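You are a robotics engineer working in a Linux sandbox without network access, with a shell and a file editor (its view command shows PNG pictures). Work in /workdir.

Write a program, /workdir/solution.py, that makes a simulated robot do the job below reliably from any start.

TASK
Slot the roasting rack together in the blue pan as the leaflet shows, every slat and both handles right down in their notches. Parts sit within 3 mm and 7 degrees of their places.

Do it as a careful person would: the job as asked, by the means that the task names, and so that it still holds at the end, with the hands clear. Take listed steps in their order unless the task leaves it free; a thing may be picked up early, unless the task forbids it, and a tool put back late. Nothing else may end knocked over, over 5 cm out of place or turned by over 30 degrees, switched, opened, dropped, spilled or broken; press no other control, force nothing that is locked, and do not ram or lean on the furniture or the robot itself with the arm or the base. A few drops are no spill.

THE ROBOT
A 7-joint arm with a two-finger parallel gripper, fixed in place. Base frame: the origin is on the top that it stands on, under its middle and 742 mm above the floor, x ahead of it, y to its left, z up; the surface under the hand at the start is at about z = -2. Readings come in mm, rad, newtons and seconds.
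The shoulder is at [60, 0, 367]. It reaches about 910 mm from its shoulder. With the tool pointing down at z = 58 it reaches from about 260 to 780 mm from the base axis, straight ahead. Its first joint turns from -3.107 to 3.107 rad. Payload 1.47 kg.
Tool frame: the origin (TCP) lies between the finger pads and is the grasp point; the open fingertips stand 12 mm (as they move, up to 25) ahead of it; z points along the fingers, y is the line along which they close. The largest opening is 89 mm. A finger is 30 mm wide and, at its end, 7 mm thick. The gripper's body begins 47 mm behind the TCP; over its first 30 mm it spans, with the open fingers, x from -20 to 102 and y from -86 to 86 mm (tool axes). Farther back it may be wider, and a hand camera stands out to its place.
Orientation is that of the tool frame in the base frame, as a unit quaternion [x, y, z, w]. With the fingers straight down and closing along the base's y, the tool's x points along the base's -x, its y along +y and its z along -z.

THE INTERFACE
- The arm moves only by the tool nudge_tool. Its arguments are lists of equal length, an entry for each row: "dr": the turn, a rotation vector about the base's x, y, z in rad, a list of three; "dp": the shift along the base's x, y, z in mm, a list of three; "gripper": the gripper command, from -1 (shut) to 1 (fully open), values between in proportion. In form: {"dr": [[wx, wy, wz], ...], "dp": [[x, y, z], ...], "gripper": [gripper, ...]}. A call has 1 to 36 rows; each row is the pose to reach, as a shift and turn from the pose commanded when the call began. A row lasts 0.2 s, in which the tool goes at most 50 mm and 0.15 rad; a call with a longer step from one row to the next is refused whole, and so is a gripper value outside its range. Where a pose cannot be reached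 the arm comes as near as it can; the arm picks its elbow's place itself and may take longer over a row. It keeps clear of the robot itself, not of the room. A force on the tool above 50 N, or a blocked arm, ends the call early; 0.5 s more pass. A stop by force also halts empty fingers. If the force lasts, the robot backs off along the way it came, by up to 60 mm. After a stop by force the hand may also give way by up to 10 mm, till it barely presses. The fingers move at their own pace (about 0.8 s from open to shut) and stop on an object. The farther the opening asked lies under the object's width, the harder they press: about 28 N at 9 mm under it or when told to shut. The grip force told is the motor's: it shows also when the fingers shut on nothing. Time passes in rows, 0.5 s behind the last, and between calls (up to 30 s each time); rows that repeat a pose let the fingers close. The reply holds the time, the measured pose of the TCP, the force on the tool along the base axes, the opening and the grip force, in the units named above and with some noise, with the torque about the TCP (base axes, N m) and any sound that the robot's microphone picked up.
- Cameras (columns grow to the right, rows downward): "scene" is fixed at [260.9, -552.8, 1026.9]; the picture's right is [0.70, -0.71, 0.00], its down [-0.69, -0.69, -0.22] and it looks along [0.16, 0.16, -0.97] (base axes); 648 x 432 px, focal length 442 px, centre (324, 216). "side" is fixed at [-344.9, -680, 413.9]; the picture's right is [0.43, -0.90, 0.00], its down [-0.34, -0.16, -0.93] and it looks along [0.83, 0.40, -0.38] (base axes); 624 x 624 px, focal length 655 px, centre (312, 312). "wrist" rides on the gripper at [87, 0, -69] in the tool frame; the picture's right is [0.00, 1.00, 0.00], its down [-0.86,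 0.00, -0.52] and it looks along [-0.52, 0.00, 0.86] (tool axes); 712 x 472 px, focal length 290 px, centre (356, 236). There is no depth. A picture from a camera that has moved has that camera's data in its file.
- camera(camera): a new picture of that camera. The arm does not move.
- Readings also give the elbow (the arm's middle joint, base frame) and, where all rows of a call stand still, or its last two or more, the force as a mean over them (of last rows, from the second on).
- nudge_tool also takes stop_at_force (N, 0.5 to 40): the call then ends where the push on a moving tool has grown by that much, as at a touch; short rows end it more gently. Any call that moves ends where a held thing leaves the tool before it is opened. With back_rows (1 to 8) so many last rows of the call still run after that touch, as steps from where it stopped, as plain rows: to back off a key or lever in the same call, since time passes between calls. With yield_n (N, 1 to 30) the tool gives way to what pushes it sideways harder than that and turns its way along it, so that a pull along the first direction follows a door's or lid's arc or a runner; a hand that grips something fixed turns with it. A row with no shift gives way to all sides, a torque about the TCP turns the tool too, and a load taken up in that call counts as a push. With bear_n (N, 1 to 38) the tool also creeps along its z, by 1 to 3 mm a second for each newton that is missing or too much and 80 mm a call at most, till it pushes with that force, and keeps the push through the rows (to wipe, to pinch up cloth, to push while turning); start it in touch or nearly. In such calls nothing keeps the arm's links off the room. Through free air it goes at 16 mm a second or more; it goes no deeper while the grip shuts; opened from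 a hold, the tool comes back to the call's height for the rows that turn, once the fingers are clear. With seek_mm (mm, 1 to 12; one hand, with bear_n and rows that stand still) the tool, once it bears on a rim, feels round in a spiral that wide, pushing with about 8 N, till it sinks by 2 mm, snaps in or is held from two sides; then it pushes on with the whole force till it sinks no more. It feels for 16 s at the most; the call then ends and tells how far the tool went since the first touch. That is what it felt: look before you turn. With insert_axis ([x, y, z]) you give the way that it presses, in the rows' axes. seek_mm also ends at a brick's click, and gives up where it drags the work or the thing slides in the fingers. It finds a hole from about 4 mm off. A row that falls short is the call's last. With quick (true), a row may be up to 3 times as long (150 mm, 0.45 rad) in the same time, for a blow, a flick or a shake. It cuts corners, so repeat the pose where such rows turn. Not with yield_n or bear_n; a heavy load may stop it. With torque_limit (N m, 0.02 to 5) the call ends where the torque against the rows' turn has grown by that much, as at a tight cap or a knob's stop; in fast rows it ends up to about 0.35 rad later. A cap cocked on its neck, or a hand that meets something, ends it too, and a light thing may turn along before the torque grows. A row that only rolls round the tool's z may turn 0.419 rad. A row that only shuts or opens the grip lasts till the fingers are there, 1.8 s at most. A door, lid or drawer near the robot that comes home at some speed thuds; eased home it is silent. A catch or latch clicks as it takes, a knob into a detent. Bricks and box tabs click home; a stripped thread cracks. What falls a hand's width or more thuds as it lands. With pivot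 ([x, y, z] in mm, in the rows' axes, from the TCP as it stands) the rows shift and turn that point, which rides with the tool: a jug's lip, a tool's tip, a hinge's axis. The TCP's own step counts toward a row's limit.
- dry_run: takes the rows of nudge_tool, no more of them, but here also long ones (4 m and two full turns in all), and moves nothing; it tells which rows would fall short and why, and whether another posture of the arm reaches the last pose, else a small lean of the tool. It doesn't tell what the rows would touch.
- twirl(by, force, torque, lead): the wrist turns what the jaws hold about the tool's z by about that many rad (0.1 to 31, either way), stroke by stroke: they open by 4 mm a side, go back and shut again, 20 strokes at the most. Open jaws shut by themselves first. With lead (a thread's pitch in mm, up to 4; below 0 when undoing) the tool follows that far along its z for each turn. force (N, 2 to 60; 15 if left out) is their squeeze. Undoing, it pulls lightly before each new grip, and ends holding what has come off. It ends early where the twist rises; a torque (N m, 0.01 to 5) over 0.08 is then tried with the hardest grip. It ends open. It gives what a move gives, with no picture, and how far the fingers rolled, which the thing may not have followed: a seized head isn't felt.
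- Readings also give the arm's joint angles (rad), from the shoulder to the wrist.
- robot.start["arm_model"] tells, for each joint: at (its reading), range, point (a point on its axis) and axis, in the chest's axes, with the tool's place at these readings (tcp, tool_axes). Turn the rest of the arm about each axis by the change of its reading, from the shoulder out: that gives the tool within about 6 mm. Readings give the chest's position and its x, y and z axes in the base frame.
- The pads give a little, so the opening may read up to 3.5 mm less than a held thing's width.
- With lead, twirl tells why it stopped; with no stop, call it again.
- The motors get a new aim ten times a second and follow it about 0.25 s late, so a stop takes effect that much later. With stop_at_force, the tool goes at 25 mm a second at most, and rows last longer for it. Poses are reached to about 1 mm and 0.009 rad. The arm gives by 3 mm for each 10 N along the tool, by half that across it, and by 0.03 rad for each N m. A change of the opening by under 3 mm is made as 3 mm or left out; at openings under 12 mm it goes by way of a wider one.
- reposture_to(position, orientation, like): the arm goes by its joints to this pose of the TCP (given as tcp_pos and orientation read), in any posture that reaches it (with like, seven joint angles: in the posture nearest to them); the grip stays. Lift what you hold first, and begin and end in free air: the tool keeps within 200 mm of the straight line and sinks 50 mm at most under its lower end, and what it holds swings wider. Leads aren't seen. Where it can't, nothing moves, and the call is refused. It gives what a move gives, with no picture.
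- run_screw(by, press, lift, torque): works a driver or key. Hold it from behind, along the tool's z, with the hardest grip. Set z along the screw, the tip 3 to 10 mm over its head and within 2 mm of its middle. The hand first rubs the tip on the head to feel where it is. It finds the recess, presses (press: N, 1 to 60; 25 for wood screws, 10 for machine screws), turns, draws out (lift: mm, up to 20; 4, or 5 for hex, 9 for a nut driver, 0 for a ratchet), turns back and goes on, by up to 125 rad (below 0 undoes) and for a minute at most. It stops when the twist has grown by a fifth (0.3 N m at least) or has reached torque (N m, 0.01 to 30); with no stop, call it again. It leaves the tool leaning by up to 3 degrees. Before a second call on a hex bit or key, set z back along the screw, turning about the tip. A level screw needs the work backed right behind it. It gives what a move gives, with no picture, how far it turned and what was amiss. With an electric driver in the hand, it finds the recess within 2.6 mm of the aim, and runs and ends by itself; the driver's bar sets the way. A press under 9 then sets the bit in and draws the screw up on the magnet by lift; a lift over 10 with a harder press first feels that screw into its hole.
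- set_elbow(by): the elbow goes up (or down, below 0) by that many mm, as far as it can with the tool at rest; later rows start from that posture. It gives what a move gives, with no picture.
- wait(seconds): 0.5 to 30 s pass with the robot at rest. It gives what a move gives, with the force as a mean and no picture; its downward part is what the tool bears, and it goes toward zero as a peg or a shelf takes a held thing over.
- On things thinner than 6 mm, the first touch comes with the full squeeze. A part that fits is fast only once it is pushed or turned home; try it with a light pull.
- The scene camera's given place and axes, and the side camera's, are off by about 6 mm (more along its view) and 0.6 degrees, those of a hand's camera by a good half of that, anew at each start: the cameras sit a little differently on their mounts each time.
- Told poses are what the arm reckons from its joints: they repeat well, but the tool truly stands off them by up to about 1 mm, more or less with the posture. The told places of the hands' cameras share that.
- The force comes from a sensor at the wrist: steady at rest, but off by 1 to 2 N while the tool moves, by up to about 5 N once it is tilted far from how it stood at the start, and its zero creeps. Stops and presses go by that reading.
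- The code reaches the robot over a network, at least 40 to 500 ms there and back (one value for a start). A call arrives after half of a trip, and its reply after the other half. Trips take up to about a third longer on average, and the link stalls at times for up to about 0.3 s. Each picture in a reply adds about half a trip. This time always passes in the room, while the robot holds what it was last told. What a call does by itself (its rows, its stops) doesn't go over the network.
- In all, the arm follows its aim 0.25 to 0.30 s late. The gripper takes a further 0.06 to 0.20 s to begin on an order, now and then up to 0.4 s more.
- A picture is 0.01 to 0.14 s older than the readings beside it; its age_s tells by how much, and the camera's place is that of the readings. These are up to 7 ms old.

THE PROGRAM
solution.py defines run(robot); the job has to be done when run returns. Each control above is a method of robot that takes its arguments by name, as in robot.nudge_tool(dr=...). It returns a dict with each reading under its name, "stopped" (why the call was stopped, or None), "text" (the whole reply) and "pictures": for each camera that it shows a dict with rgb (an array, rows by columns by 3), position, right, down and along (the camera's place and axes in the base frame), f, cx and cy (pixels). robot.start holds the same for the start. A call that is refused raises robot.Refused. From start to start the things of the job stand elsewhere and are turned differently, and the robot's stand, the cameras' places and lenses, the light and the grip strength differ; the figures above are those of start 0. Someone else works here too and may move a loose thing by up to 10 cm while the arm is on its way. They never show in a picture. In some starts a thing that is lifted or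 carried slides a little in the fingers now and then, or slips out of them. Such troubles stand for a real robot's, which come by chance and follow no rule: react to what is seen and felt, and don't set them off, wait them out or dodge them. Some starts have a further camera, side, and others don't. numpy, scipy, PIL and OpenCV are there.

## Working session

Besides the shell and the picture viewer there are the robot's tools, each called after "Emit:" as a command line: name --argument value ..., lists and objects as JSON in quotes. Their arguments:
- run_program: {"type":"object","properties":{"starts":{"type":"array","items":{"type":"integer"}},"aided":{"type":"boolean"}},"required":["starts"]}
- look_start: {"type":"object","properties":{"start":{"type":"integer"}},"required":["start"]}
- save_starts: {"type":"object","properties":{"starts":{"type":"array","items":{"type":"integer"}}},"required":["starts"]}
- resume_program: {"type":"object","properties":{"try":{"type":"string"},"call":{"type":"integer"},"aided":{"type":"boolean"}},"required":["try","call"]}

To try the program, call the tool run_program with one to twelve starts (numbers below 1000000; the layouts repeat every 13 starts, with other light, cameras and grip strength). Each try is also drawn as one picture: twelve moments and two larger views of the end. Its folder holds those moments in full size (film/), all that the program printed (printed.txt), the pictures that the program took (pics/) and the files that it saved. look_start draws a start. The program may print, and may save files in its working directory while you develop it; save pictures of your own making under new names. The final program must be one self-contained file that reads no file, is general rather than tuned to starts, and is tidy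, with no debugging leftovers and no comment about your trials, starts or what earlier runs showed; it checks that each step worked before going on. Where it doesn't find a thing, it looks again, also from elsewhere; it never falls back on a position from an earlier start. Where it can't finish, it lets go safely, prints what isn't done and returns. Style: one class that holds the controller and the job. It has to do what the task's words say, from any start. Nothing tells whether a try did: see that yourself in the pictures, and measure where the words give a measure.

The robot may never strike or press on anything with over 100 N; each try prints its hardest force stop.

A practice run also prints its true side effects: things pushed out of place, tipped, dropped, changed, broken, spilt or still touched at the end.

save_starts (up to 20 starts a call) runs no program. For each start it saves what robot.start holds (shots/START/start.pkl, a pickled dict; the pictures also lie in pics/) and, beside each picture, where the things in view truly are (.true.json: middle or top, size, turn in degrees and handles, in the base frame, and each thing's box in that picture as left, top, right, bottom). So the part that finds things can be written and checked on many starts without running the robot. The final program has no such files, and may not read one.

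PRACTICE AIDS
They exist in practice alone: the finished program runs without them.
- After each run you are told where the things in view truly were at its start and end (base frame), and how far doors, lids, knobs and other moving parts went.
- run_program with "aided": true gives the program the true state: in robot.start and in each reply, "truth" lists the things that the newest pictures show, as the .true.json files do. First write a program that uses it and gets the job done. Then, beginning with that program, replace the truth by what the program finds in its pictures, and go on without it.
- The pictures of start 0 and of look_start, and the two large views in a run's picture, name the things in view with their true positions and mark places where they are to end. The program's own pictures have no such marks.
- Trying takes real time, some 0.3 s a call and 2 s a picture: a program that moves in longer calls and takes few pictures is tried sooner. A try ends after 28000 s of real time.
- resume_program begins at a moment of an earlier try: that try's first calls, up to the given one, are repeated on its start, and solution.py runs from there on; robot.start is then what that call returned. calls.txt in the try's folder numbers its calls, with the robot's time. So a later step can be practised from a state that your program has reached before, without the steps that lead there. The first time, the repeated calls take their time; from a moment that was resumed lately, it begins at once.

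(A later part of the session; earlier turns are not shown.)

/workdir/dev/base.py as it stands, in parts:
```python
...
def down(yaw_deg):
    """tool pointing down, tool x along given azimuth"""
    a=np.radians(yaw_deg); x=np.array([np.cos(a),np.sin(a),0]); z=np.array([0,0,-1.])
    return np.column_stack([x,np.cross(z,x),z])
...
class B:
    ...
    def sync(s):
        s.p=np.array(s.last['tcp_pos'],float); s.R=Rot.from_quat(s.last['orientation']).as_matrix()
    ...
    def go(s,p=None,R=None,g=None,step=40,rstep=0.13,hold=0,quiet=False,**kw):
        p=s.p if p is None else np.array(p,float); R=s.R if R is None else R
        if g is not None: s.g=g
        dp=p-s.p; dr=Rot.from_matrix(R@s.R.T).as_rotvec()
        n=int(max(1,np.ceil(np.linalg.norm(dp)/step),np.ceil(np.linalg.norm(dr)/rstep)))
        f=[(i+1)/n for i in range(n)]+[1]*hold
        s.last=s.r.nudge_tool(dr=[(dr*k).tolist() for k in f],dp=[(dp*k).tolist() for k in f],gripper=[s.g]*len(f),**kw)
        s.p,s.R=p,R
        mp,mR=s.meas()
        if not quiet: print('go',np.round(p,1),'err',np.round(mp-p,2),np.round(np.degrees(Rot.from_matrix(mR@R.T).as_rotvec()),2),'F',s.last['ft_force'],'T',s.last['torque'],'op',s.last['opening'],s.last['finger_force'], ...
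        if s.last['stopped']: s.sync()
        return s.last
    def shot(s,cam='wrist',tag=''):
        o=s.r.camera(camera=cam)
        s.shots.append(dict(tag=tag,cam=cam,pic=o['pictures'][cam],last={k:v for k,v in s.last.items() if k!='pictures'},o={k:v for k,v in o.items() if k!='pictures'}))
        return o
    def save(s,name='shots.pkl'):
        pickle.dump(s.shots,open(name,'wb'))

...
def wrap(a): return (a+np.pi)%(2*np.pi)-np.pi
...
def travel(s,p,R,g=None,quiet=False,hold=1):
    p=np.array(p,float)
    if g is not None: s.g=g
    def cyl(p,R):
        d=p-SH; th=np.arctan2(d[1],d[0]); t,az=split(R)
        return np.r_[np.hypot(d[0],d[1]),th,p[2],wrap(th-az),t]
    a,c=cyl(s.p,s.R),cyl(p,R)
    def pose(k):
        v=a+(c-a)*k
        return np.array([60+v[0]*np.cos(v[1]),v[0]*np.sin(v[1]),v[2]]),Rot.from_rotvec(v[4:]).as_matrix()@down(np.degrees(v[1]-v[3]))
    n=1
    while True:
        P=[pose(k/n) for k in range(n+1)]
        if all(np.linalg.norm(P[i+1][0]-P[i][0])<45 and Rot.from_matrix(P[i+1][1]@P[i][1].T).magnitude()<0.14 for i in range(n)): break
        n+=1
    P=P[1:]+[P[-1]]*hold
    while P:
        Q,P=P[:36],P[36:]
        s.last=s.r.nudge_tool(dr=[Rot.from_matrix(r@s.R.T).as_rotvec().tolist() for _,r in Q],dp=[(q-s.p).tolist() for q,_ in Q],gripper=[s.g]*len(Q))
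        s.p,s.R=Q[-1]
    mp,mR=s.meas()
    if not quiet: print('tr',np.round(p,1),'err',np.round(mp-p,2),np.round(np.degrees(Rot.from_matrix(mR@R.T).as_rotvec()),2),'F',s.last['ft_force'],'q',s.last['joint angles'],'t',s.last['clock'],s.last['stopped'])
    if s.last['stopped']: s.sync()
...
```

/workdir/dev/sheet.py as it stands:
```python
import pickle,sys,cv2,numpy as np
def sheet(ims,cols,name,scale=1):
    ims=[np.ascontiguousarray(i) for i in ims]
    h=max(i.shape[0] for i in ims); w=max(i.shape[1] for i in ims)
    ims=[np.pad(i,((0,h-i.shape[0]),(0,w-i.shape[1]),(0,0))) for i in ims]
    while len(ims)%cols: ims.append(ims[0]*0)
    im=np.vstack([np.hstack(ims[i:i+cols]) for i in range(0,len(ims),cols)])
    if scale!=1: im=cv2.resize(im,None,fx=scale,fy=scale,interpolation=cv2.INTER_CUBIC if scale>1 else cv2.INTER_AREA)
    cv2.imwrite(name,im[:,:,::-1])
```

```bash
cd /workdir; sed -e 's/ q \[.*\] t / t /' -e 's/stopped in row.*/STOP/' -e 's/ None//' -e 's/  */ /g' runs/005_start2/printed.txt | head -56; rm -f v/*.png; cat > dev/t.py <<'EOF'
from geo import *
S={s['tag']:s for s in pickle.load(open('runs/005_start2/shots.pkl','rb'))}
sheet([S[a+b]['pic']['rgb'][:430,130:582] for a in ('p0','s1','h0') for b in ('look','hover','in','after')],4,'v/a.png')
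EOF
python3 dev/t.py
```

```text
tr [ 325. -334. 320.] err [-0.4 0. 0.3] [0. 0. 0.] F [-0.1, 0.1, -0.1] t 5.4
go [ 325. -334. 40.] err [ 0.1 -0.3 0.3] [ 0.11 0.11 -0.11] F [-0.1, 0.1, 0.0] T [-0.03, -0.01, -0.01] op 0.0 20.2 t 7.6
go [ 325. -334. 20.] err [ 0. -0.2 7.9] [ 0. 0. -0.11] F [0.1, 0.0, 0.1] T [-0.01, 0.01, 0.01] op 0.0 20.5 t 11.1 STOP
go [ 325. -334.2 27.9] err [0. 0.1 0. ] [0. 0. 0.] F [0.3, -0.4, 0.0] T [0.05, 0.03, 0.0] op 0.0 19.9 t 12.3
go [ 325. -334.2 25.9] err [0. 0. 2.] [0. 0. 0.11] F [-1.3, 1.4, 5.4] T [0.05, 0.1, 0.0] op 0.0 20.5 t 13.7
go [ 325. -334. 175.] err [-0.3 0.5 0.4] [-0.11 -0.11 0. ] F [0.1, 0.0, -0.4] T [-0.01, 0.02, 0.0] op 0.0 20.0 t 15.1
go [360. -2.4 116. ] err [-0.1 -0.18 0.5 ] [0. 0.11 0.31] F [0.0, -0.2, 0.0] T [0.01, 0.01, 0.01] op 24.1 0.0 t 18.9
go [360. -2.4 56. ] err [0.3 0.22 0.2 ] [0. 0.11 0.31] F [-0.3, 0.2, -0.1] T [-0.04, -0.04, 0.01] op 24.1 0.1 t 20.6
go [360. -2.4 56. ] err [0.2 0.22 0.2 ] [0. 0.11 0.08] F [-0.2, 0.0, -0.2] T [-0.02, -0.11, -0.03] op 2.7 26.1 t 22.2
go [360. -2.4 76. ] err [-0.7 0.42 0.2 ] [0. 0. 0.2] F [0.1, 0.0, -2.5] T [0.0, -0.04, 0.0] op 2.7 25.6 t 23.8
go [360. -2.4 175. ] err [-0.3 0.02 0.3 ] [0. 0. 0.2] F [-0.2, -0.2, -2.7] T [0.02, -0.09, 0.0] op 2.7 25.3 t 25.6
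go [ 372.2 -247.9 75. ] err [ 0.34 0.3 -0.2 ] [-0.1 0.13 0.1 ] F [-0.1, 0.0, -2.4] T [-0.02, -0.08, 0.0] op 2.7 25.0 t 29.8
seat [ 372.16161747 -247.90228791 47. ]
go [ 372.2 -247.9 43. ] err [-0.06 0.2 5. ] [-0.21 0.14 0.1 ] F [-0.3, -0.2, -2.5] T [-0.02, -0.09, 0.0] op 2.7 25.6 t 33.8 STOP
go [ 372.1 -247.7 48. ] err [0.1 0. 0.1] [ 0.11 -0.01 -0. ] F [-0.1, -0.1, -2.6] T [-0.01, -0.07, 0.02] op 2.7 25.5 t 35.0
go [ 372.1 -247.7 45. ] err [ 0.2 -0.2 2.9] [ 0.13 0.1 -0. ] F [-2.4, 1.1, 5.4] T [0.08, 0.0, 0.01] op 2.7 26.0 t 36.8
go [ 372.1 -247.7 47. ] err [ 0.2 -0.2 0.9] [ 0.01 0.11 -0. ] F [-0.3, -0.1, -0.1] T [0.01, -0.08, 0.01] op 2.7 25.4 t 38.3
go [ 372.1 -247.7 47. ] err [ 0.3 0. -0.2] [ 0.01 0.11 -0. ] F [-0.3, -0.1, -0.3] T [0.01, -0.05, 0.02] op 18.7 0.2 t 39.7
go [361. 47.6 116. ] err [-0.2 0.12 -0.4 ] [ 0.23 -0.12 -0.15] F [0.4, -0.2, -0.7] T [0.02, 0.07, 0.01] op 24.1 0.0 t 46.2
go [361. 47.6 56. ] err [-0.4 -0.08 0. ] [ 0.23 -0.23 -0.15] F [-0.4, -0.4, 0.1] T [0.05, -0.05, 0.02] op 24.1 0.1 t 48.0
go [361. 47.6 56. ] err [-0.4 -0.08 0. ] [ 0.23 -0.23 -0.15] F [-0.3, -0.3, 0.4] T [-0.01, -0.01, 0.01] op 2.7 25.8 t 49.8
go [361. 47.6 76. ] err [-0.2 -0.58 0.2 ] [ 0.23 -0.35 -0.15] F [0.3, -0.2, -2.4] T [0.0, -0.02, 0.01] op 2.7 25.3 t 51.3
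go [361. 47.6 175. ] err [0.6 0.12 0. ] [ 0.23 -0.12 -0.15] F [0.1, -0.2, -3.1] T [0.03, -0.05, 0.0] op 2.7 25.1 t 53.3
go [ 324.7 -431.9 75. ] err [ 0.08 -0.02 -0.4 ] [ 0.21 -0.14 0.1 ] F [0.0, 0.1, -2.9] T [-0.04, -0.07, 0.0] op 2.7 25.5 t 58.9
seat [ 324.71784825 -431.88350642 47. ]
go [ 324.7 -431.9 43. ] err [ 0.28 -0.12 5. ] [ 0.23 -0.03 0.1 ] F [-0.1, -0.5, -2.9] T [0.04, -0.08, 0.02] op 2.7 24.9 t 62.9 STOP
go [ 325. -432. 48.] err [ 0. -0.2 0.1] [-0.01 -0.11 -0. ] F [0.0, -0.3, -2.9] T [0.02, -0.06, 0.01] op 2.7 24.9 t 64.1
go [ 325. -432. 45.] err [ 0. -0.4 3. ] [ 0.11 -0.01 -0. ] F [-1.7, 1.9, 4.2] T [0.12, 0.01, 0.0] op 2.7 25.2 t 65.9
go [ 325. -432. 47.] err [ 0. -0.4 1. ] [0. 0. 0.] F [-0.1, -0.1, -0.1] T [0.04, -0.01, 0.02] op 2.7 25.6 t 67.5
go [ 325. -432. 47.] err [ 0.2 -0.4 -0.1] [0. 0. 0.] F [0.0, -0.2, -0.1] T [0.03, -0.02, 0.01] op 18.7 0.0 t 68.9
go [ 313.3 -557.2 105. ] err [ 0.31 0.21 -0.2 ] [ 0.11 -0. -0.16] F [-0.2, -0.1, -0.1] T [0.01, -0.04, 0.02] op 18.7 0.1 t 74.3
go [ 313.3 -557.2 45. ] err [ 0.31 0.61 -0.2 ] [ 0.11 -0. -0.16] F [0.0, -0.4, 0.1] T [0.04, -0.02, 0.01] op 18.7 0.1 t 76.1
go [ 313.3 -557.2 45. ] err [-0.79 0.31 -0.2 ] [ 0.11 -0. -0.16] F [-0.6, -0.6, 0.0] T [0.05, -0.07, 0.02] op 2.7 25.5 t 77.7
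go [ 313.3 -557.2 65. ] err [ 0.21 0.01 -0.3 ] [ 0.11 -0.12 -0.16] F [0.4, -0.1, -1.3] T [0.0, 0.01, 0.01] op 2.7 24.9 t 79.2
go [ 313.3 -557.2 175. ] err [-0.09 0.31 0.3 ] [ 0.11 -0.12 -0.16] F [0.2, -0.2, -1.4] T [0.02, -0.01, 0.01] op 2.7 25.2 t 81.0
go [ 317.7 -362.9 86. ] err [-0.41 0.35 0.2 ] [-0.16 0.02 -0.08] F [0.2, -0.6, -1.3] T [0.06, 0.04, 0.01] op 2.7 25.2 t 86.3
seat [ 317.70887854 -362.94966608 60. ]
go [ 317.7 -362.9 56. ] err [-0.31 -0.55 4.8 ] [-0.07 0.09 -0.08] F [-0.3, 0.4, 1.1] T [-0.13, 0.05, 0.0] op 2.7 25.2 t 90.1 STOP
go [ 317.4 -363.5 60.8] err [ 0.1 0.8 -0.4] [-0.18 -0.14 0. ] F [0.0, 0.1, 1.6] T [-0.01, 0.02, 0.03] op 2.7 24.9 t 91.3
go [ 317.4 -363.5 57.8] err [0.2 0. 2.8] [-0.34 -0.12 -0.09] F [-0.7, 0.8, 3.8] T [-0.21, 0.08, -0.05] op 2.7 25.0 t 93.1
go [ 317.4 -363.5 59.8] err [0.4 0.9 0.7] [-0.34 -0.12 0. ] F [0.4, 0.4, 3.1] T [-0.12, 0.05, 0.04] op 2.7 24.8 t 94.6
go [ 317.4 -363.5 59.8] err [ 0.2 0.7 -0.5] [ 0.16 -0.02 -0. ] F [0.1, -0.3, 0.2] T [0.05, 0.02, 0.01] op 13.9 0.0 t 95.8
go [ 310.6 -588. 105. ] err [ 0.11 0.91 -0.4 ] [ 0.23 -0.01 -0.16] F [-0.1, -0.4, -0.2] T [0.05, -0.01, 0.01] op 18.7 0.1 t 103.1
go [ 310.6 -588. 45. ] err [ 0.21 0.81 -0.6 ] [ 0.23 -0.01 -0.16] F [-0.1, -0.3, -0.3] T [0.04, -0.01, 0.01] op 18.7 0.0 t 104.8
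go [ 310.6 -588. 45. ] err [ 0.01 0.41 -0.4 ] [ 0.11 -0. -0.16] F [-0.7, -1.9, -0.2] T [0.0, 0.0, 0.02] op 2.7 24.8 t 106.5
go [ 310.6 -588. 65. ] err [0.31 1.01 0.3 ] [ 0.22 -0.12 -0.04] F [0.0, -0.2, -1.4] T [0.03, -0.03, 0.0] op 2.7 25.0 t 108.0
go [ 310.6 -588. 175. ] err [-0.19 1.11 -0.4 ] [ 0.23 -0.01 -0.16] F [-0.1, -0.5, -1.3] T [0.07, -0.03, 0.01] op 2.7 25.0 t 109.8
go [ 340.9 -368.9 91.4] err [-0.35 0.94 -0.4 ] [-0.25 -0.05 0.24] F [0.0, -0.2, -1.1] T [-0.01, 0.02, 0.01] op 2.7 25.1 t 115.0
seat [ 340.94861141 -368.94256324 65.4 ]
go [ 340.9 -368.9 61.4] err [ 0.15 -0.36 5.8 ] [ 0.3 -0.2 0.33] F [0.0, -0.4, -0.1] T [-0.16, 0.02, 0.03] op 2.7 25.0 t 118.8 STOP
go [ 341.1 -369.3 67.2] err [ 0. 1. -0.2] [-0.16 0.02 -0.5 ] F [-0.5, -1.5, 0.2] T [0.15, -0.02, 0.05] op 2.7 25.2 t 120.0
go [ 341.1 -369.3 64.2] err [0. 0. 3.1] [-0.23 0.11 -0.5 ] F [-1.5, -0.1, 6.5] T [0.0, 0.07, 0.0] op 2.7 25.6 t 121.8
go [ 341.1 -369.3 66.2] err [0.1 0.4 1. ] [-0.55 0.15 -0.41] F [-0.5, -0.3, 2.8] T [-0.33, 0.15, -0.04] op 2.7 25.4 t 123.3
go [ 341.1 -369.3 66.2] err [-0.4 1.2 -0.4] [-0.55 0.15 -0.41] F [-0.1, 0.0, -0.3] T [0.0, -0.01, 0.01] op 13.9 0.1 t 124.7
go [ 354. -102.3 142. ] err [-0.4 1.55 -0.3 ] [ 0.23 -0.46 -0.15] F [0.0, -0.2, -0.3] T [0.03, 0.0, 0.0] op 34.0 0.1 t 131.9
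go [ 354. -102.3 82. ] err [ 0.2 1.05 -0.5 ] [ 0.23 -0.46 -0.15] F [-0.1, -0.2, -0.4] T [0.03, 0.0, 0.01] op 34.0 0.1 t 133.6
```

View /workdir/v/a.png

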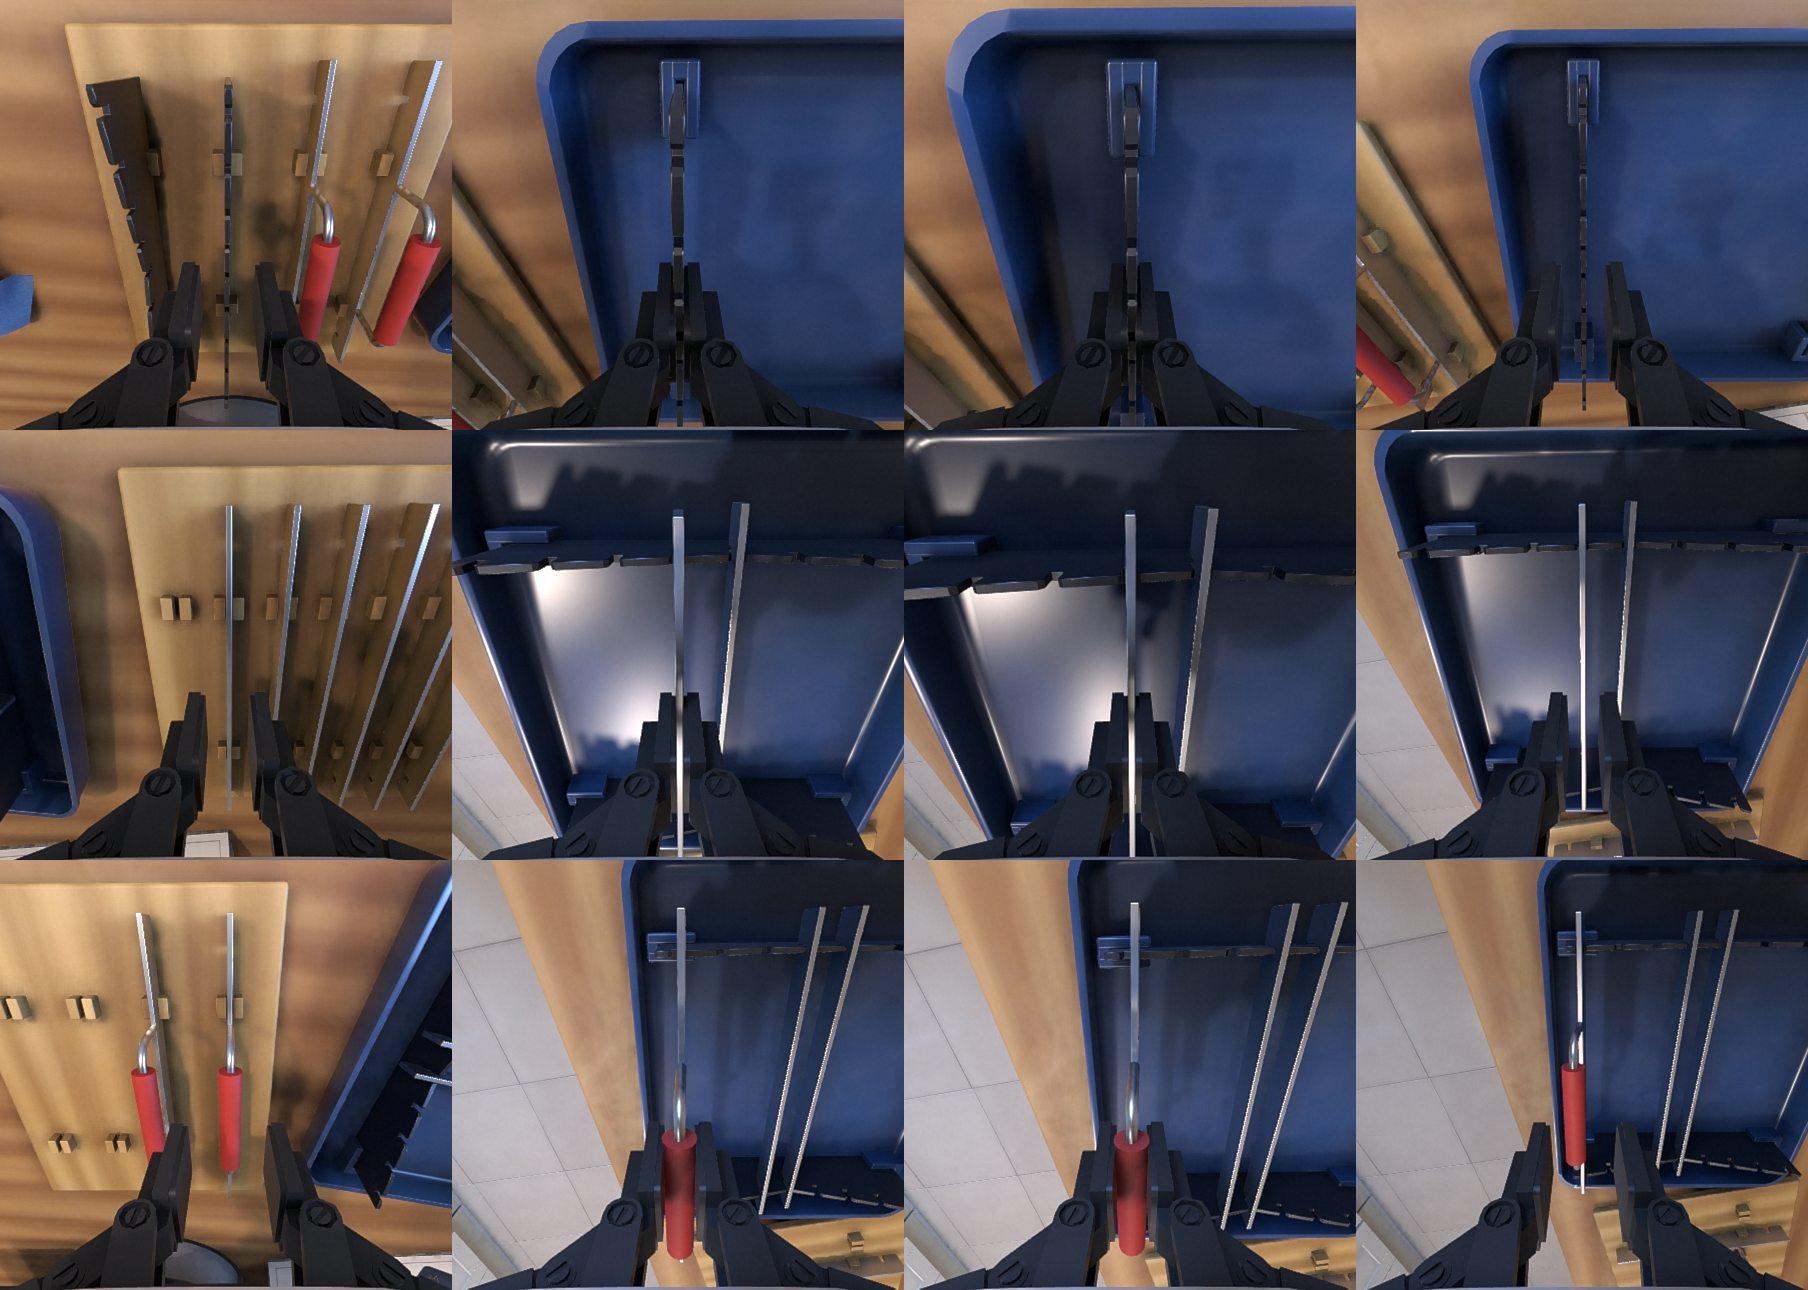

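```bash
cd /workdir
cat > dev/e4.py <<'EOF'
def run(robot):
    b=B(robot); Z=np.array([0,0,1.]); G=lambda w:w/44.5-1
    def U(a): return np.array([np.cos(np.radians(a)),np.sin(np.radians(a)),0])
    T=robot.start['truth']
    pan=[t for t in T if 'pan' in t['name']][0]; c=np.array(pan['centre']); c[2]=0
    def th(c): return np.degrees(np.arctan2(c[1],c[0]-60))
    def out(c,a): return a if abs(wrap(np.radians(a-th(c))))<np.pi/2 else a+180
    b.go([b.p[0],b.p[1],350],quiet=True)
    b.travel(c+Z*350,down(th(c)),g=G(20))
    try:
        b.last=robot.reposture_to(position=(c+Z*330).tolist(),orientation=Rot.from_matrix(down(th(c))).as_quat().tolist(),like=[np.radians(th(c)),0.1,0,2,0,1,0]); b.sync()
        print('rep',b.last['joint angles'],b.last['clock'],b.last['tcp_pos'],c)
    except robot.Refused as e: print(e)
    b.shot(tag='c0'); 
    b.travel(c+Z*190+U(th(c)+90)*80,down(th(c)+90)); b.shot(tag='c1')
    b.travel(c+Z*190+U(th(c)-90)*80,down(th(c)-90)); b.shot(tag='c2')
    T=b.shot('scene','scene')['truth']
    for nm in ('slat','handle'):
        ts=[t for t in T+robot.start['truth'] if nm in t['name'] and 'board' not in t['name']]
        q=np.mean([t['centre'] for t in ts],0); a=out(q,ts[0]['yaw']); q[2]=0
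        def clamp(q):
            d=q-[60,0,0]; return np.array([60,0,0])+d*min(1,690/np.linalg.norm(d))
        b.travel(clamp(q+U(a)*40)+Z*200,down(a)); b.shot(tag=nm+'hi')
        q=min([np.array(t['centre'])*[1,1,0] for t in ts],key=lambda q:np.linalg.norm(q-[60,0,0]))
        b.go(clamp(q+U(a)*25)+Z*(100 if nm=='slat' else 130),hold=1); b.shot(tag=nm+'lo'); b.go([b.p[0],b.p[1],200],quiet=True)
    b.save()
EOF
sed -i "s/if not quiet: print('tr'/if not quiet and (LOUD or np.abs(mp-p).max()>2): print('tr'/; s/if not quiet: print('go'/if not quiet and LOUD: print('go'/" dev/base.py; echo "LOUD=False" >> dev/base.py
cat dev/base.py dev/e4.py > solution.py
```

```text
(no output)
```

Emit:
run_program --starts '[0,1,5,7,8,9]' --aided true

```text
start 0: the program ran to its end; ended at 34 s after 19 calls; force stops 0; side effects: none; picture: runs/006_start0/film.png
truly, at the start (base frame, mm): blue roasting pan middle [456.0, -351.0, 16.0], turned -10.0 degrees; notched plate middle [771.0, -346.0, 43.0], turned 87.0 degrees; notched plate middle [821.0, -348.0, 43.0], turned 87.0 degrees; red lifting handle middle [672.0, -341.0, 43.0], turned 87.0 degrees; steel slat middle [43.0, -311.0, 21.0], turned 93.0 degrees; steel slat middle [74.0, -309.0, 21.0], turned 93.0 degrees; steel slat middle [105.0, -307.0, 21.0], turned 93.0 degrees; steel slat middle [136.0, -306.0, 21.0], turned 93.0 degrees; steel slat middle [167.0, -304.0, 21.0], turned 93.0 degrees; steel slat middle [198.0, -303.0, 21.0], turned 93.0 degrees; steel slat middle [229.0, -301.0, 21.0], turned 93.0 degrees; red lifting handle middle [722.0, -343.0, 43.0], turned 87.0 degrees; rack leaflet middle [490.0, -50.0, 131.0], turned -1.0 degrees
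truly, at the end (base frame, mm): blue roasting pan middle [456.0, -351.0, 16.0], turned -10.0 degrees; notched plate middle [771.0, -346.0, 43.0], turned 87.0 degrees; notched plate middle [821.0, -348.0, 43.0], turned 87.0 degrees; red lifting handle middle [672.0, -341.0, 43.0], turned 87.0 degrees; steel slat middle [43.0, -311.0, 21.0], turned 93.0 degrees; steel slat middle [74.0, -309.0, 21.0], turned 93.0 degrees; steel slat middle [105.0, -307.0, 21.0], turned 93.0 degrees; steel slat middle [136.0, -306.0, 21.0], turned 93.0 degrees; steel slat middle [167.0, -304.0, 21.0], turned 93.0 degrees; steel slat middle [198.0, -303.0, 21.0], turned 93.0 degrees; steel slat middle [229.0, -301.0, 21.0], turned 93.0 degrees; red lifting handle middle [722.0, -343.0, 43.0], turned 87.0 degrees; plate board middle [746.0, -344.0, 10.0], turned -3.0 degrees; rack leaflet middle [490.0, -50.0, 131.0], turned -1.0 degrees; blue napkin middle [1052.0, -343.0, 18.0], its own corners [[948.0, -302.0, -1.0], [1063.0, -253.0, 0.0], [1129.0, -435.0, 0.0], [1061.0, -359.0, 42.0]], 24% lying open
rep [-0.695, 0.195, -0.031, 1.789, 0.002, 1.157, -0.005] 10.8 [456.0, -350.7, 330.4] [ 456. -351.    0.]

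start 1: the program ran to its end; ended at 32 s after 19 calls; force stops 0; side effects: none; picture: runs/006_start1/film.png
truly, at the start (base frame, mm): blue roasting pan middle [280.0, -357.0, 13.0], turned 95.0 degrees; notched plate middle [345.0, -6.0, 40.0], turned 171.0 degrees; notched plate middle [353.0, 44.0, 40.0], turned 171.0 degrees; red lifting handle middle [329.0, -104.0, 39.0], turned 171.0 degrees; steel slat middle [283.0, -745.0, 18.0], turned 178.0 degrees; steel slat middle [284.0, -714.0, 18.0], turned 178.0 degrees; steel slat middle [286.0, -683.0, 18.0], turned 178.0 degrees; steel slat middle [287.0, -652.0, 18.0], turned 178.0 degrees; steel slat middle [288.0, -621.0, 18.0], turned 178.0 degrees; steel slat middle [290.0, -590.0, 18.0], turned 178.0 degrees; steel slat middle [291.0, -559.0, 18.0], turned 178.0 degrees; red lifting handle middle [337.0, -55.0, 39.0], turned 171.0 degrees; rack leaflet middle [11.0, -369.0, 127.0], turned 86.0 degrees; slat board middle [287.0, -652.0, 5.0], turned 88.0 degrees
truly, at the end (base frame, mm): blue roasting pan middle [280.0, -357.0, 13.0], turned 95.0 degrees; notched plate middle [345.0, -6.0, 40.0], turned 171.0 degrees; notched plate middle [353.0, 44.0, 40.0], turned 171.0 degrees; red lifting handle middle [329.0, -104.0, 39.0], turned 171.0 degrees; steel slat middle [283.0, -745.0, 18.0], turned 178.0 degrees; steel slat middle [284.0, -714.0, 18.0], turned 178.0 degrees; steel slat middle [286.0, -683.0, 18.0], turned 178.0 degrees; steel slat middle [287.0, -652.0, 18.0], turned 178.0 degrees; steel slat middle [288.0, -621.0, 18.0], turned 178.0 degrees; steel slat middle [290.0, -590.0, 18.0], turned 178.0 degrees; steel slat middle [291.0, -559.0, 18.0], turned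 178.0 degrees; red lifting handle middle [337.0, -55.0, 39.0], turned 171.0 degrees; plate board middle [341.0, -30.0, 7.0], turned 81.0 degrees; blue napkin middle [310.0, 263.0, 14.0], its own corners [[270.0, 159.0, -5.0], [221.0, 274.0, -4.0], [402.0, 340.0, -4.0], [327.0, 272.0, 39.0]], 24% lying open
rep [-0.984, -0.164, -0.035, 2.211, -0.002, 1.096, 0.002] 6.2 [279.9, -356.9, 329.5] [ 280. -357.    0.]

start 5: the program ran to its end; ended at 36 s after 19 calls; force stops 0; side effects: none; picture: runs/006_start5/film.png
truly, at the start (base frame, mm): blue roasting pan middle [486.0, -314.0, 17.0], turned -75.0 degrees; notched plate middle [794.0, -286.0, 44.0], turned 93.0 degrees; notched plate middle [843.0, -283.0, 44.0], turned 93.0 degrees; red lifting handle middle [694.0, -290.0, 43.0], turned 93.0 degrees; steel slat middle [66.0, -286.0, 22.0], turned 92.0 degrees; steel slat middle [97.0, -285.0, 22.0], turned 92.0 degrees; steel slat middle [128.0, -284.0, 22.0], turned 92.0 degrees; steel slat middle [159.0, -282.0, 22.0], turned 92.0 degrees; steel slat middle [190.0, -281.0, 22.0], turned 92.0 degrees; steel slat middle [221.0, -280.0, 22.0], turned 92.0 degrees; steel slat middle [252.0, -278.0, 22.0], turned 92.0 degrees; red lifting handle middle [744.0, -288.0, 43.0], turned 93.0 degrees; rack leaflet middle [510.0, -12.0, 131.0], turned 4.0 degrees
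truly, at the end (base frame, mm): blue roasting pan middle [486.0, -314.0, 17.0], turned -75.0 degrees; notched plate middle [794.0, -286.0, 44.0], turned 93.0 degrees; notched plate middle [843.0, -283.0, 44.0], turned 93.0 degrees; red lifting handle middle [694.0, -290.0, 43.0], turned 93.0 degrees; steel slat middle [66.0, -286.0, 22.0], turned 92.0 degrees; steel slat middle [97.0, -285.0, 22.0], turned 92.0 degrees; steel slat middle [128.0, -284.0, 22.0], turned 92.0 degrees; steel slat middle [159.0, -282.0, 22.0], turned 92.0 degrees; steel slat middle [190.0, -281.0, 22.0], turned 92.0 degrees; steel slat middle [221.0, -280.0, 22.0], turned 92.0 degrees; steel slat middle [252.0, -278.0, 22.0], turned 92.0 degrees; red lifting handle middle [744.0, -288.0, 43.0], turned 93.0 degrees; plate board middle [769.0, -287.0, 11.0], turned 3.0 degrees; rack leaflet middle [510.0, -12.0, 131.0], turned 4.0 degrees; blue napkin middle [1073.0, -257.0, 18.0], its own corners [[966.0, -226.0, -1.0], [1076.0, -167.0, 0.0], [1157.0, -342.0, 0.0], [1083.0, -273.0, 43.0]], 24% lying open
rep [-0.637, 0.195, 0.003, 1.791, -0.003, 1.155, 0.003] 9.0 [485.8, -313.9, 330.1] [ 486. -314.    0.]

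start 7: the program ran to its end; ended at 34 s after 19 calls; force stops 0; side effects: none; picture: runs/006_start7/film.png
truly, at the start (base frame, mm): blue roasting pan middle [488.0, -10.0, 16.0], turned 140.0 degrees; notched plate middle [267.0, 271.0, 43.0], turned -113.0 degrees; notched plate middle [221.0, 290.0, 43.0], turned -113.0 degrees; red lifting handle middle [359.0, 231.0, 42.0], turned -113.0 degrees; steel slat middle [797.0, -228.0, 21.0], turned -132.0 degrees; steel slat middle [774.0, -207.0, 21.0], turned -132.0 degrees; steel slat middle [751.0, -187.0, 21.0], turned -132.0 degrees; steel slat middle [728.0, -166.0, 21.0], turned -132.0 degrees; steel slat middle [705.0, -145.0, 21.0], turned -132.0 degrees; steel slat middle [682.0, -125.0, 21.0], turned -132.0 degrees; steel slat middle [659.0, -104.0, 21.0], turned -132.0 degrees; red lifting handle middle [313.0, 251.0, 42.0], turned -113.0 degrees; rack leaflet middle [328.0, -236.0, 130.0], turned 139.0 degrees; slat board middle [728.0, -166.0, 8.0], turned 138.0 degrees
truly, at the end (base frame, mm): blue roasting pan middle [488.0, -10.0, 16.0], turned 140.0 degrees; notched plate middle [267.0, 271.0, 43.0], turned -113.0 degrees; notched plate middle [221.0, 290.0, 43.0], turned -113.0 degrees; red lifting handle middle [359.0, 231.0, 42.0], turned -113.0 degrees; steel slat middle [797.0, -228.0, 21.0], turned -132.0 degrees; steel slat middle [774.0, -207.0, 21.0], turned -132.0 degrees; steel slat middle [751.0, -187.0, 21.0], turned -132.0 degrees; steel slat middle [728.0, -166.0, 21.0], turned -132.0 degrees; steel slat middle [705.0, -145.0, 21.0], turned -132.0 degrees; steel slat middle [682.0, -125.0, 21.0], turned -132.0 degrees; steel slat middle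 [659.0, -104.0, 21.0], turned -132.0 degrees; red lifting handle middle [313.0, 251.0, 42.0], turned -113.0 degrees; plate board middle [290.0, 261.0, 10.0], turned 157.0 degrees; blue napkin middle [37.0, 434.0, 17.0], its own corners [[92.0, 337.0, -2.0], [-29.0, 372.0, -1.0], [36.0, 554.0, -1.0], [40.0, 453.0, 42.0]], 24% lying open
rep [-0.037, -0.134, 0.01, 2.182, 0.005, 1.096, -0.003] 8.9 [488.2, -10.8, 329.4] [488. -10.   0.]

start 8: the program ran to its end; ended at 29 s after 19 calls; force stops 0; side effects: none; picture: runs/006_start8/film.png
truly, at the start (base frame, mm): blue roasting pan middle [207.0, -387.0, 15.0], turned 85.0 degrees; notched plate middle [319.0, -70.0, 42.0], turned 174.0 degrees; notched plate middle [324.0, -20.0, 42.0], turned 174.0 degrees; red lifting handle middle [309.0, -169.0, 42.0], turned 174.0 degrees; steel slat middle [194.0, -773.0, 20.0], turned 173.0 degrees; steel slat middle [197.0, -742.0, 20.0], turned 173.0 degrees; steel slat middle [201.0, -711.0, 20.0], turned 173.0 degrees; steel slat middle [205.0, -681.0, 20.0], turned 173.0 degrees; steel slat middle [209.0, -650.0, 20.0], turned 173.0 degrees; steel slat middle [213.0, -619.0, 20.0], turned 173.0 degrees; steel slat middle [216.0, -588.0, 20.0], turned 173.0 degrees; red lifting handle middle [314.0, -120.0, 42.0], turned 174.0 degrees; rack leaflet middle [-62.0, -356.0, 130.0], turned 77.0 degrees; plate board middle [316.0, -95.0, 9.0], turned 84.0 degrees
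truly, at the end (base frame, mm): blue roasting pan middle [207.0, -387.0, 15.0], turned 85.0 degrees; notched plate middle [319.0, -70.0, 42.0], turned 174.0 degrees; notched plate middle [324.0, -20.0, 42.0], turned 174.0 degrees; red lifting handle middle [309.0, -169.0, 42.0], turned 174.0 degrees; steel slat middle [194.0, -773.0, 20.0], turned 173.0 degrees; steel slat middle [197.0, -742.0, 20.0], turned 173.0 degrees; steel slat middle [201.0, -711.0, 20.0], turned 173.0 degrees; steel slat middle [205.0, -681.0, 20.0], turned 173.0 degrees; steel slat middle [209.0, -650.0, 20.0], turned 173.0 degrees; steel slat middle [213.0, -619.0, 20.0], turned 173.0 degrees; steel slat middle [216.0, -588.0, 20.0], turned 173.0 degrees; red lifting handle middle [314.0, -120.0, 42.0], turned 174.0 degrees; plate board middle [316.0, -95.0, 9.0], turned 84.0 degrees; blue napkin middle [301.0, 230.0, 17.0], its own corners [[252.0, 129.0, -2.0], [212.0, 248.0, -1.0], [398.0, 299.0, -1.0], [318.0, 237.0, 41.0]], 24% lying open
rep [-1.178, -0.185, -0.028, 2.232, -0.007, 1.096, 0.005] 5.7 [206.9, -386.5, 329.8] [ 207. -387.    0.]

start 9: the program ran to its end; ended at 26 s after 19 calls; force stops 0; side effects: none; picture: runs/006_start9/film.png
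truly, at the start (base frame, mm): blue roasting pan middle [217.0, 526.0, 18.0], turned 91.0 degrees; notched plate middle [235.0, 871.0, 45.0], turned 171.0 degrees; notched plate middle [243.0, 920.0, 45.0], turned 171.0 degrees; red lifting handle middle [219.0, 772.0, 45.0], turned 171.0 degrees; steel slat middle [288.0, 133.0, 23.0], turned -169.0 degrees; steel slat middle [282.0, 163.0, 23.0], turned -169.0 degrees; steel slat middle [276.0, 194.0, 23.0], turned -169.0 degrees; steel slat middle [270.0, 224.0, 23.0], turned -169.0 degrees; steel slat middle [264.0, 255.0, 23.0], turned -169.0 degrees; steel slat middle [258.0, 285.0, 23.0], turned -169.0 degrees; steel slat middle [252.0, 315.0, 23.0], turned -169.0 degrees; red lifting handle middle [227.0, 821.0, 45.0], turned 171.0 degrees; slat board middle [270.0, 224.0, 10.0], turned 101.0 degrees; rack leaflet middle [-76.0, 490.0, 133.0], turned 91.0 degrees
truly, at the end (base frame, mm): blue roasting pan middle [217.0, 526.0, 18.0], turned 91.0 degrees; notched plate middle [235.0, 871.0, 45.0], turned 171.0 degrees; notched plate middle [243.0, 920.0, 45.0], turned 171.0 degrees; red lifting handle middle [219.0, 772.0, 45.0], turned 171.0 degrees; steel slat middle [288.0, 133.0, 23.0], turned -169.0 degrees; steel slat middle [282.0, 163.0, 23.0], turned -169.0 degrees; steel slat middle [276.0, 194.0, 23.0], turned -169.0 degrees; steel slat middle [270.0, 224.0, 23.0], turned -169.0 degrees; steel slat middle [264.0, 255.0, 23.0], turned -169.0 degrees; steel slat middle [258.0, 285.0, 23.0], turned -169.0 degrees; steel slat middle [252.0, 315.0, 23.0], turned -169.0 degrees; red lifting handle middle [227.0, 821.0, 45.0], turned 171.0 degrees; plate board middle [231.0, 846.0, 12.0], turned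 81.0 degrees; rack leaflet middle [-76.0, 490.0, 133.0], turned 91.0 degrees
rep [1.257, 0.265, 0.026, 1.696, -0.005, 1.182, 0.007] 5.2 [216.7, 526.3, 330.0] [217. 526.   0.]
```

```bash
cd /workdir; rm -f v/*.png; cat > dev/t.py <<'EOF'
from geo import *
ims=[]
for st,tag in ((0,'slathi'),(1,'handlehi'),(5,'c1'),(7,'slathi'),(8,'c0'),(9,'handlehi')):
    S={s['tag']:s for s in pickle.load(open(f'runs/006_start{st}/shots.pkl','rb'))}
    im=S[tag]['pic']['rgb']; f=cv2.GaussianBlur(im.astype(np.float32),(0,0),1)+6
    R,G,B=np.moveaxis(f,2,0)
    yel=np.log(G/B)*0.6-np.log(R/G)
    warm=(R-B)/(R+B)
    cm=lambda a,lo,hi:cv2.applyColorMap(np.clip((a-lo)/(hi-lo)*255,0,255).astype(np.uint8),cv2.COLORMAP_TURBO)[...,::-1]
    ims+=[im,cm(yel,-.3,.3),cm(warm,-.5,.5)]
sheet(ims,3,'v/a.png',.65)
EOF
python3 dev/t.py
```

```text
(no output)
```

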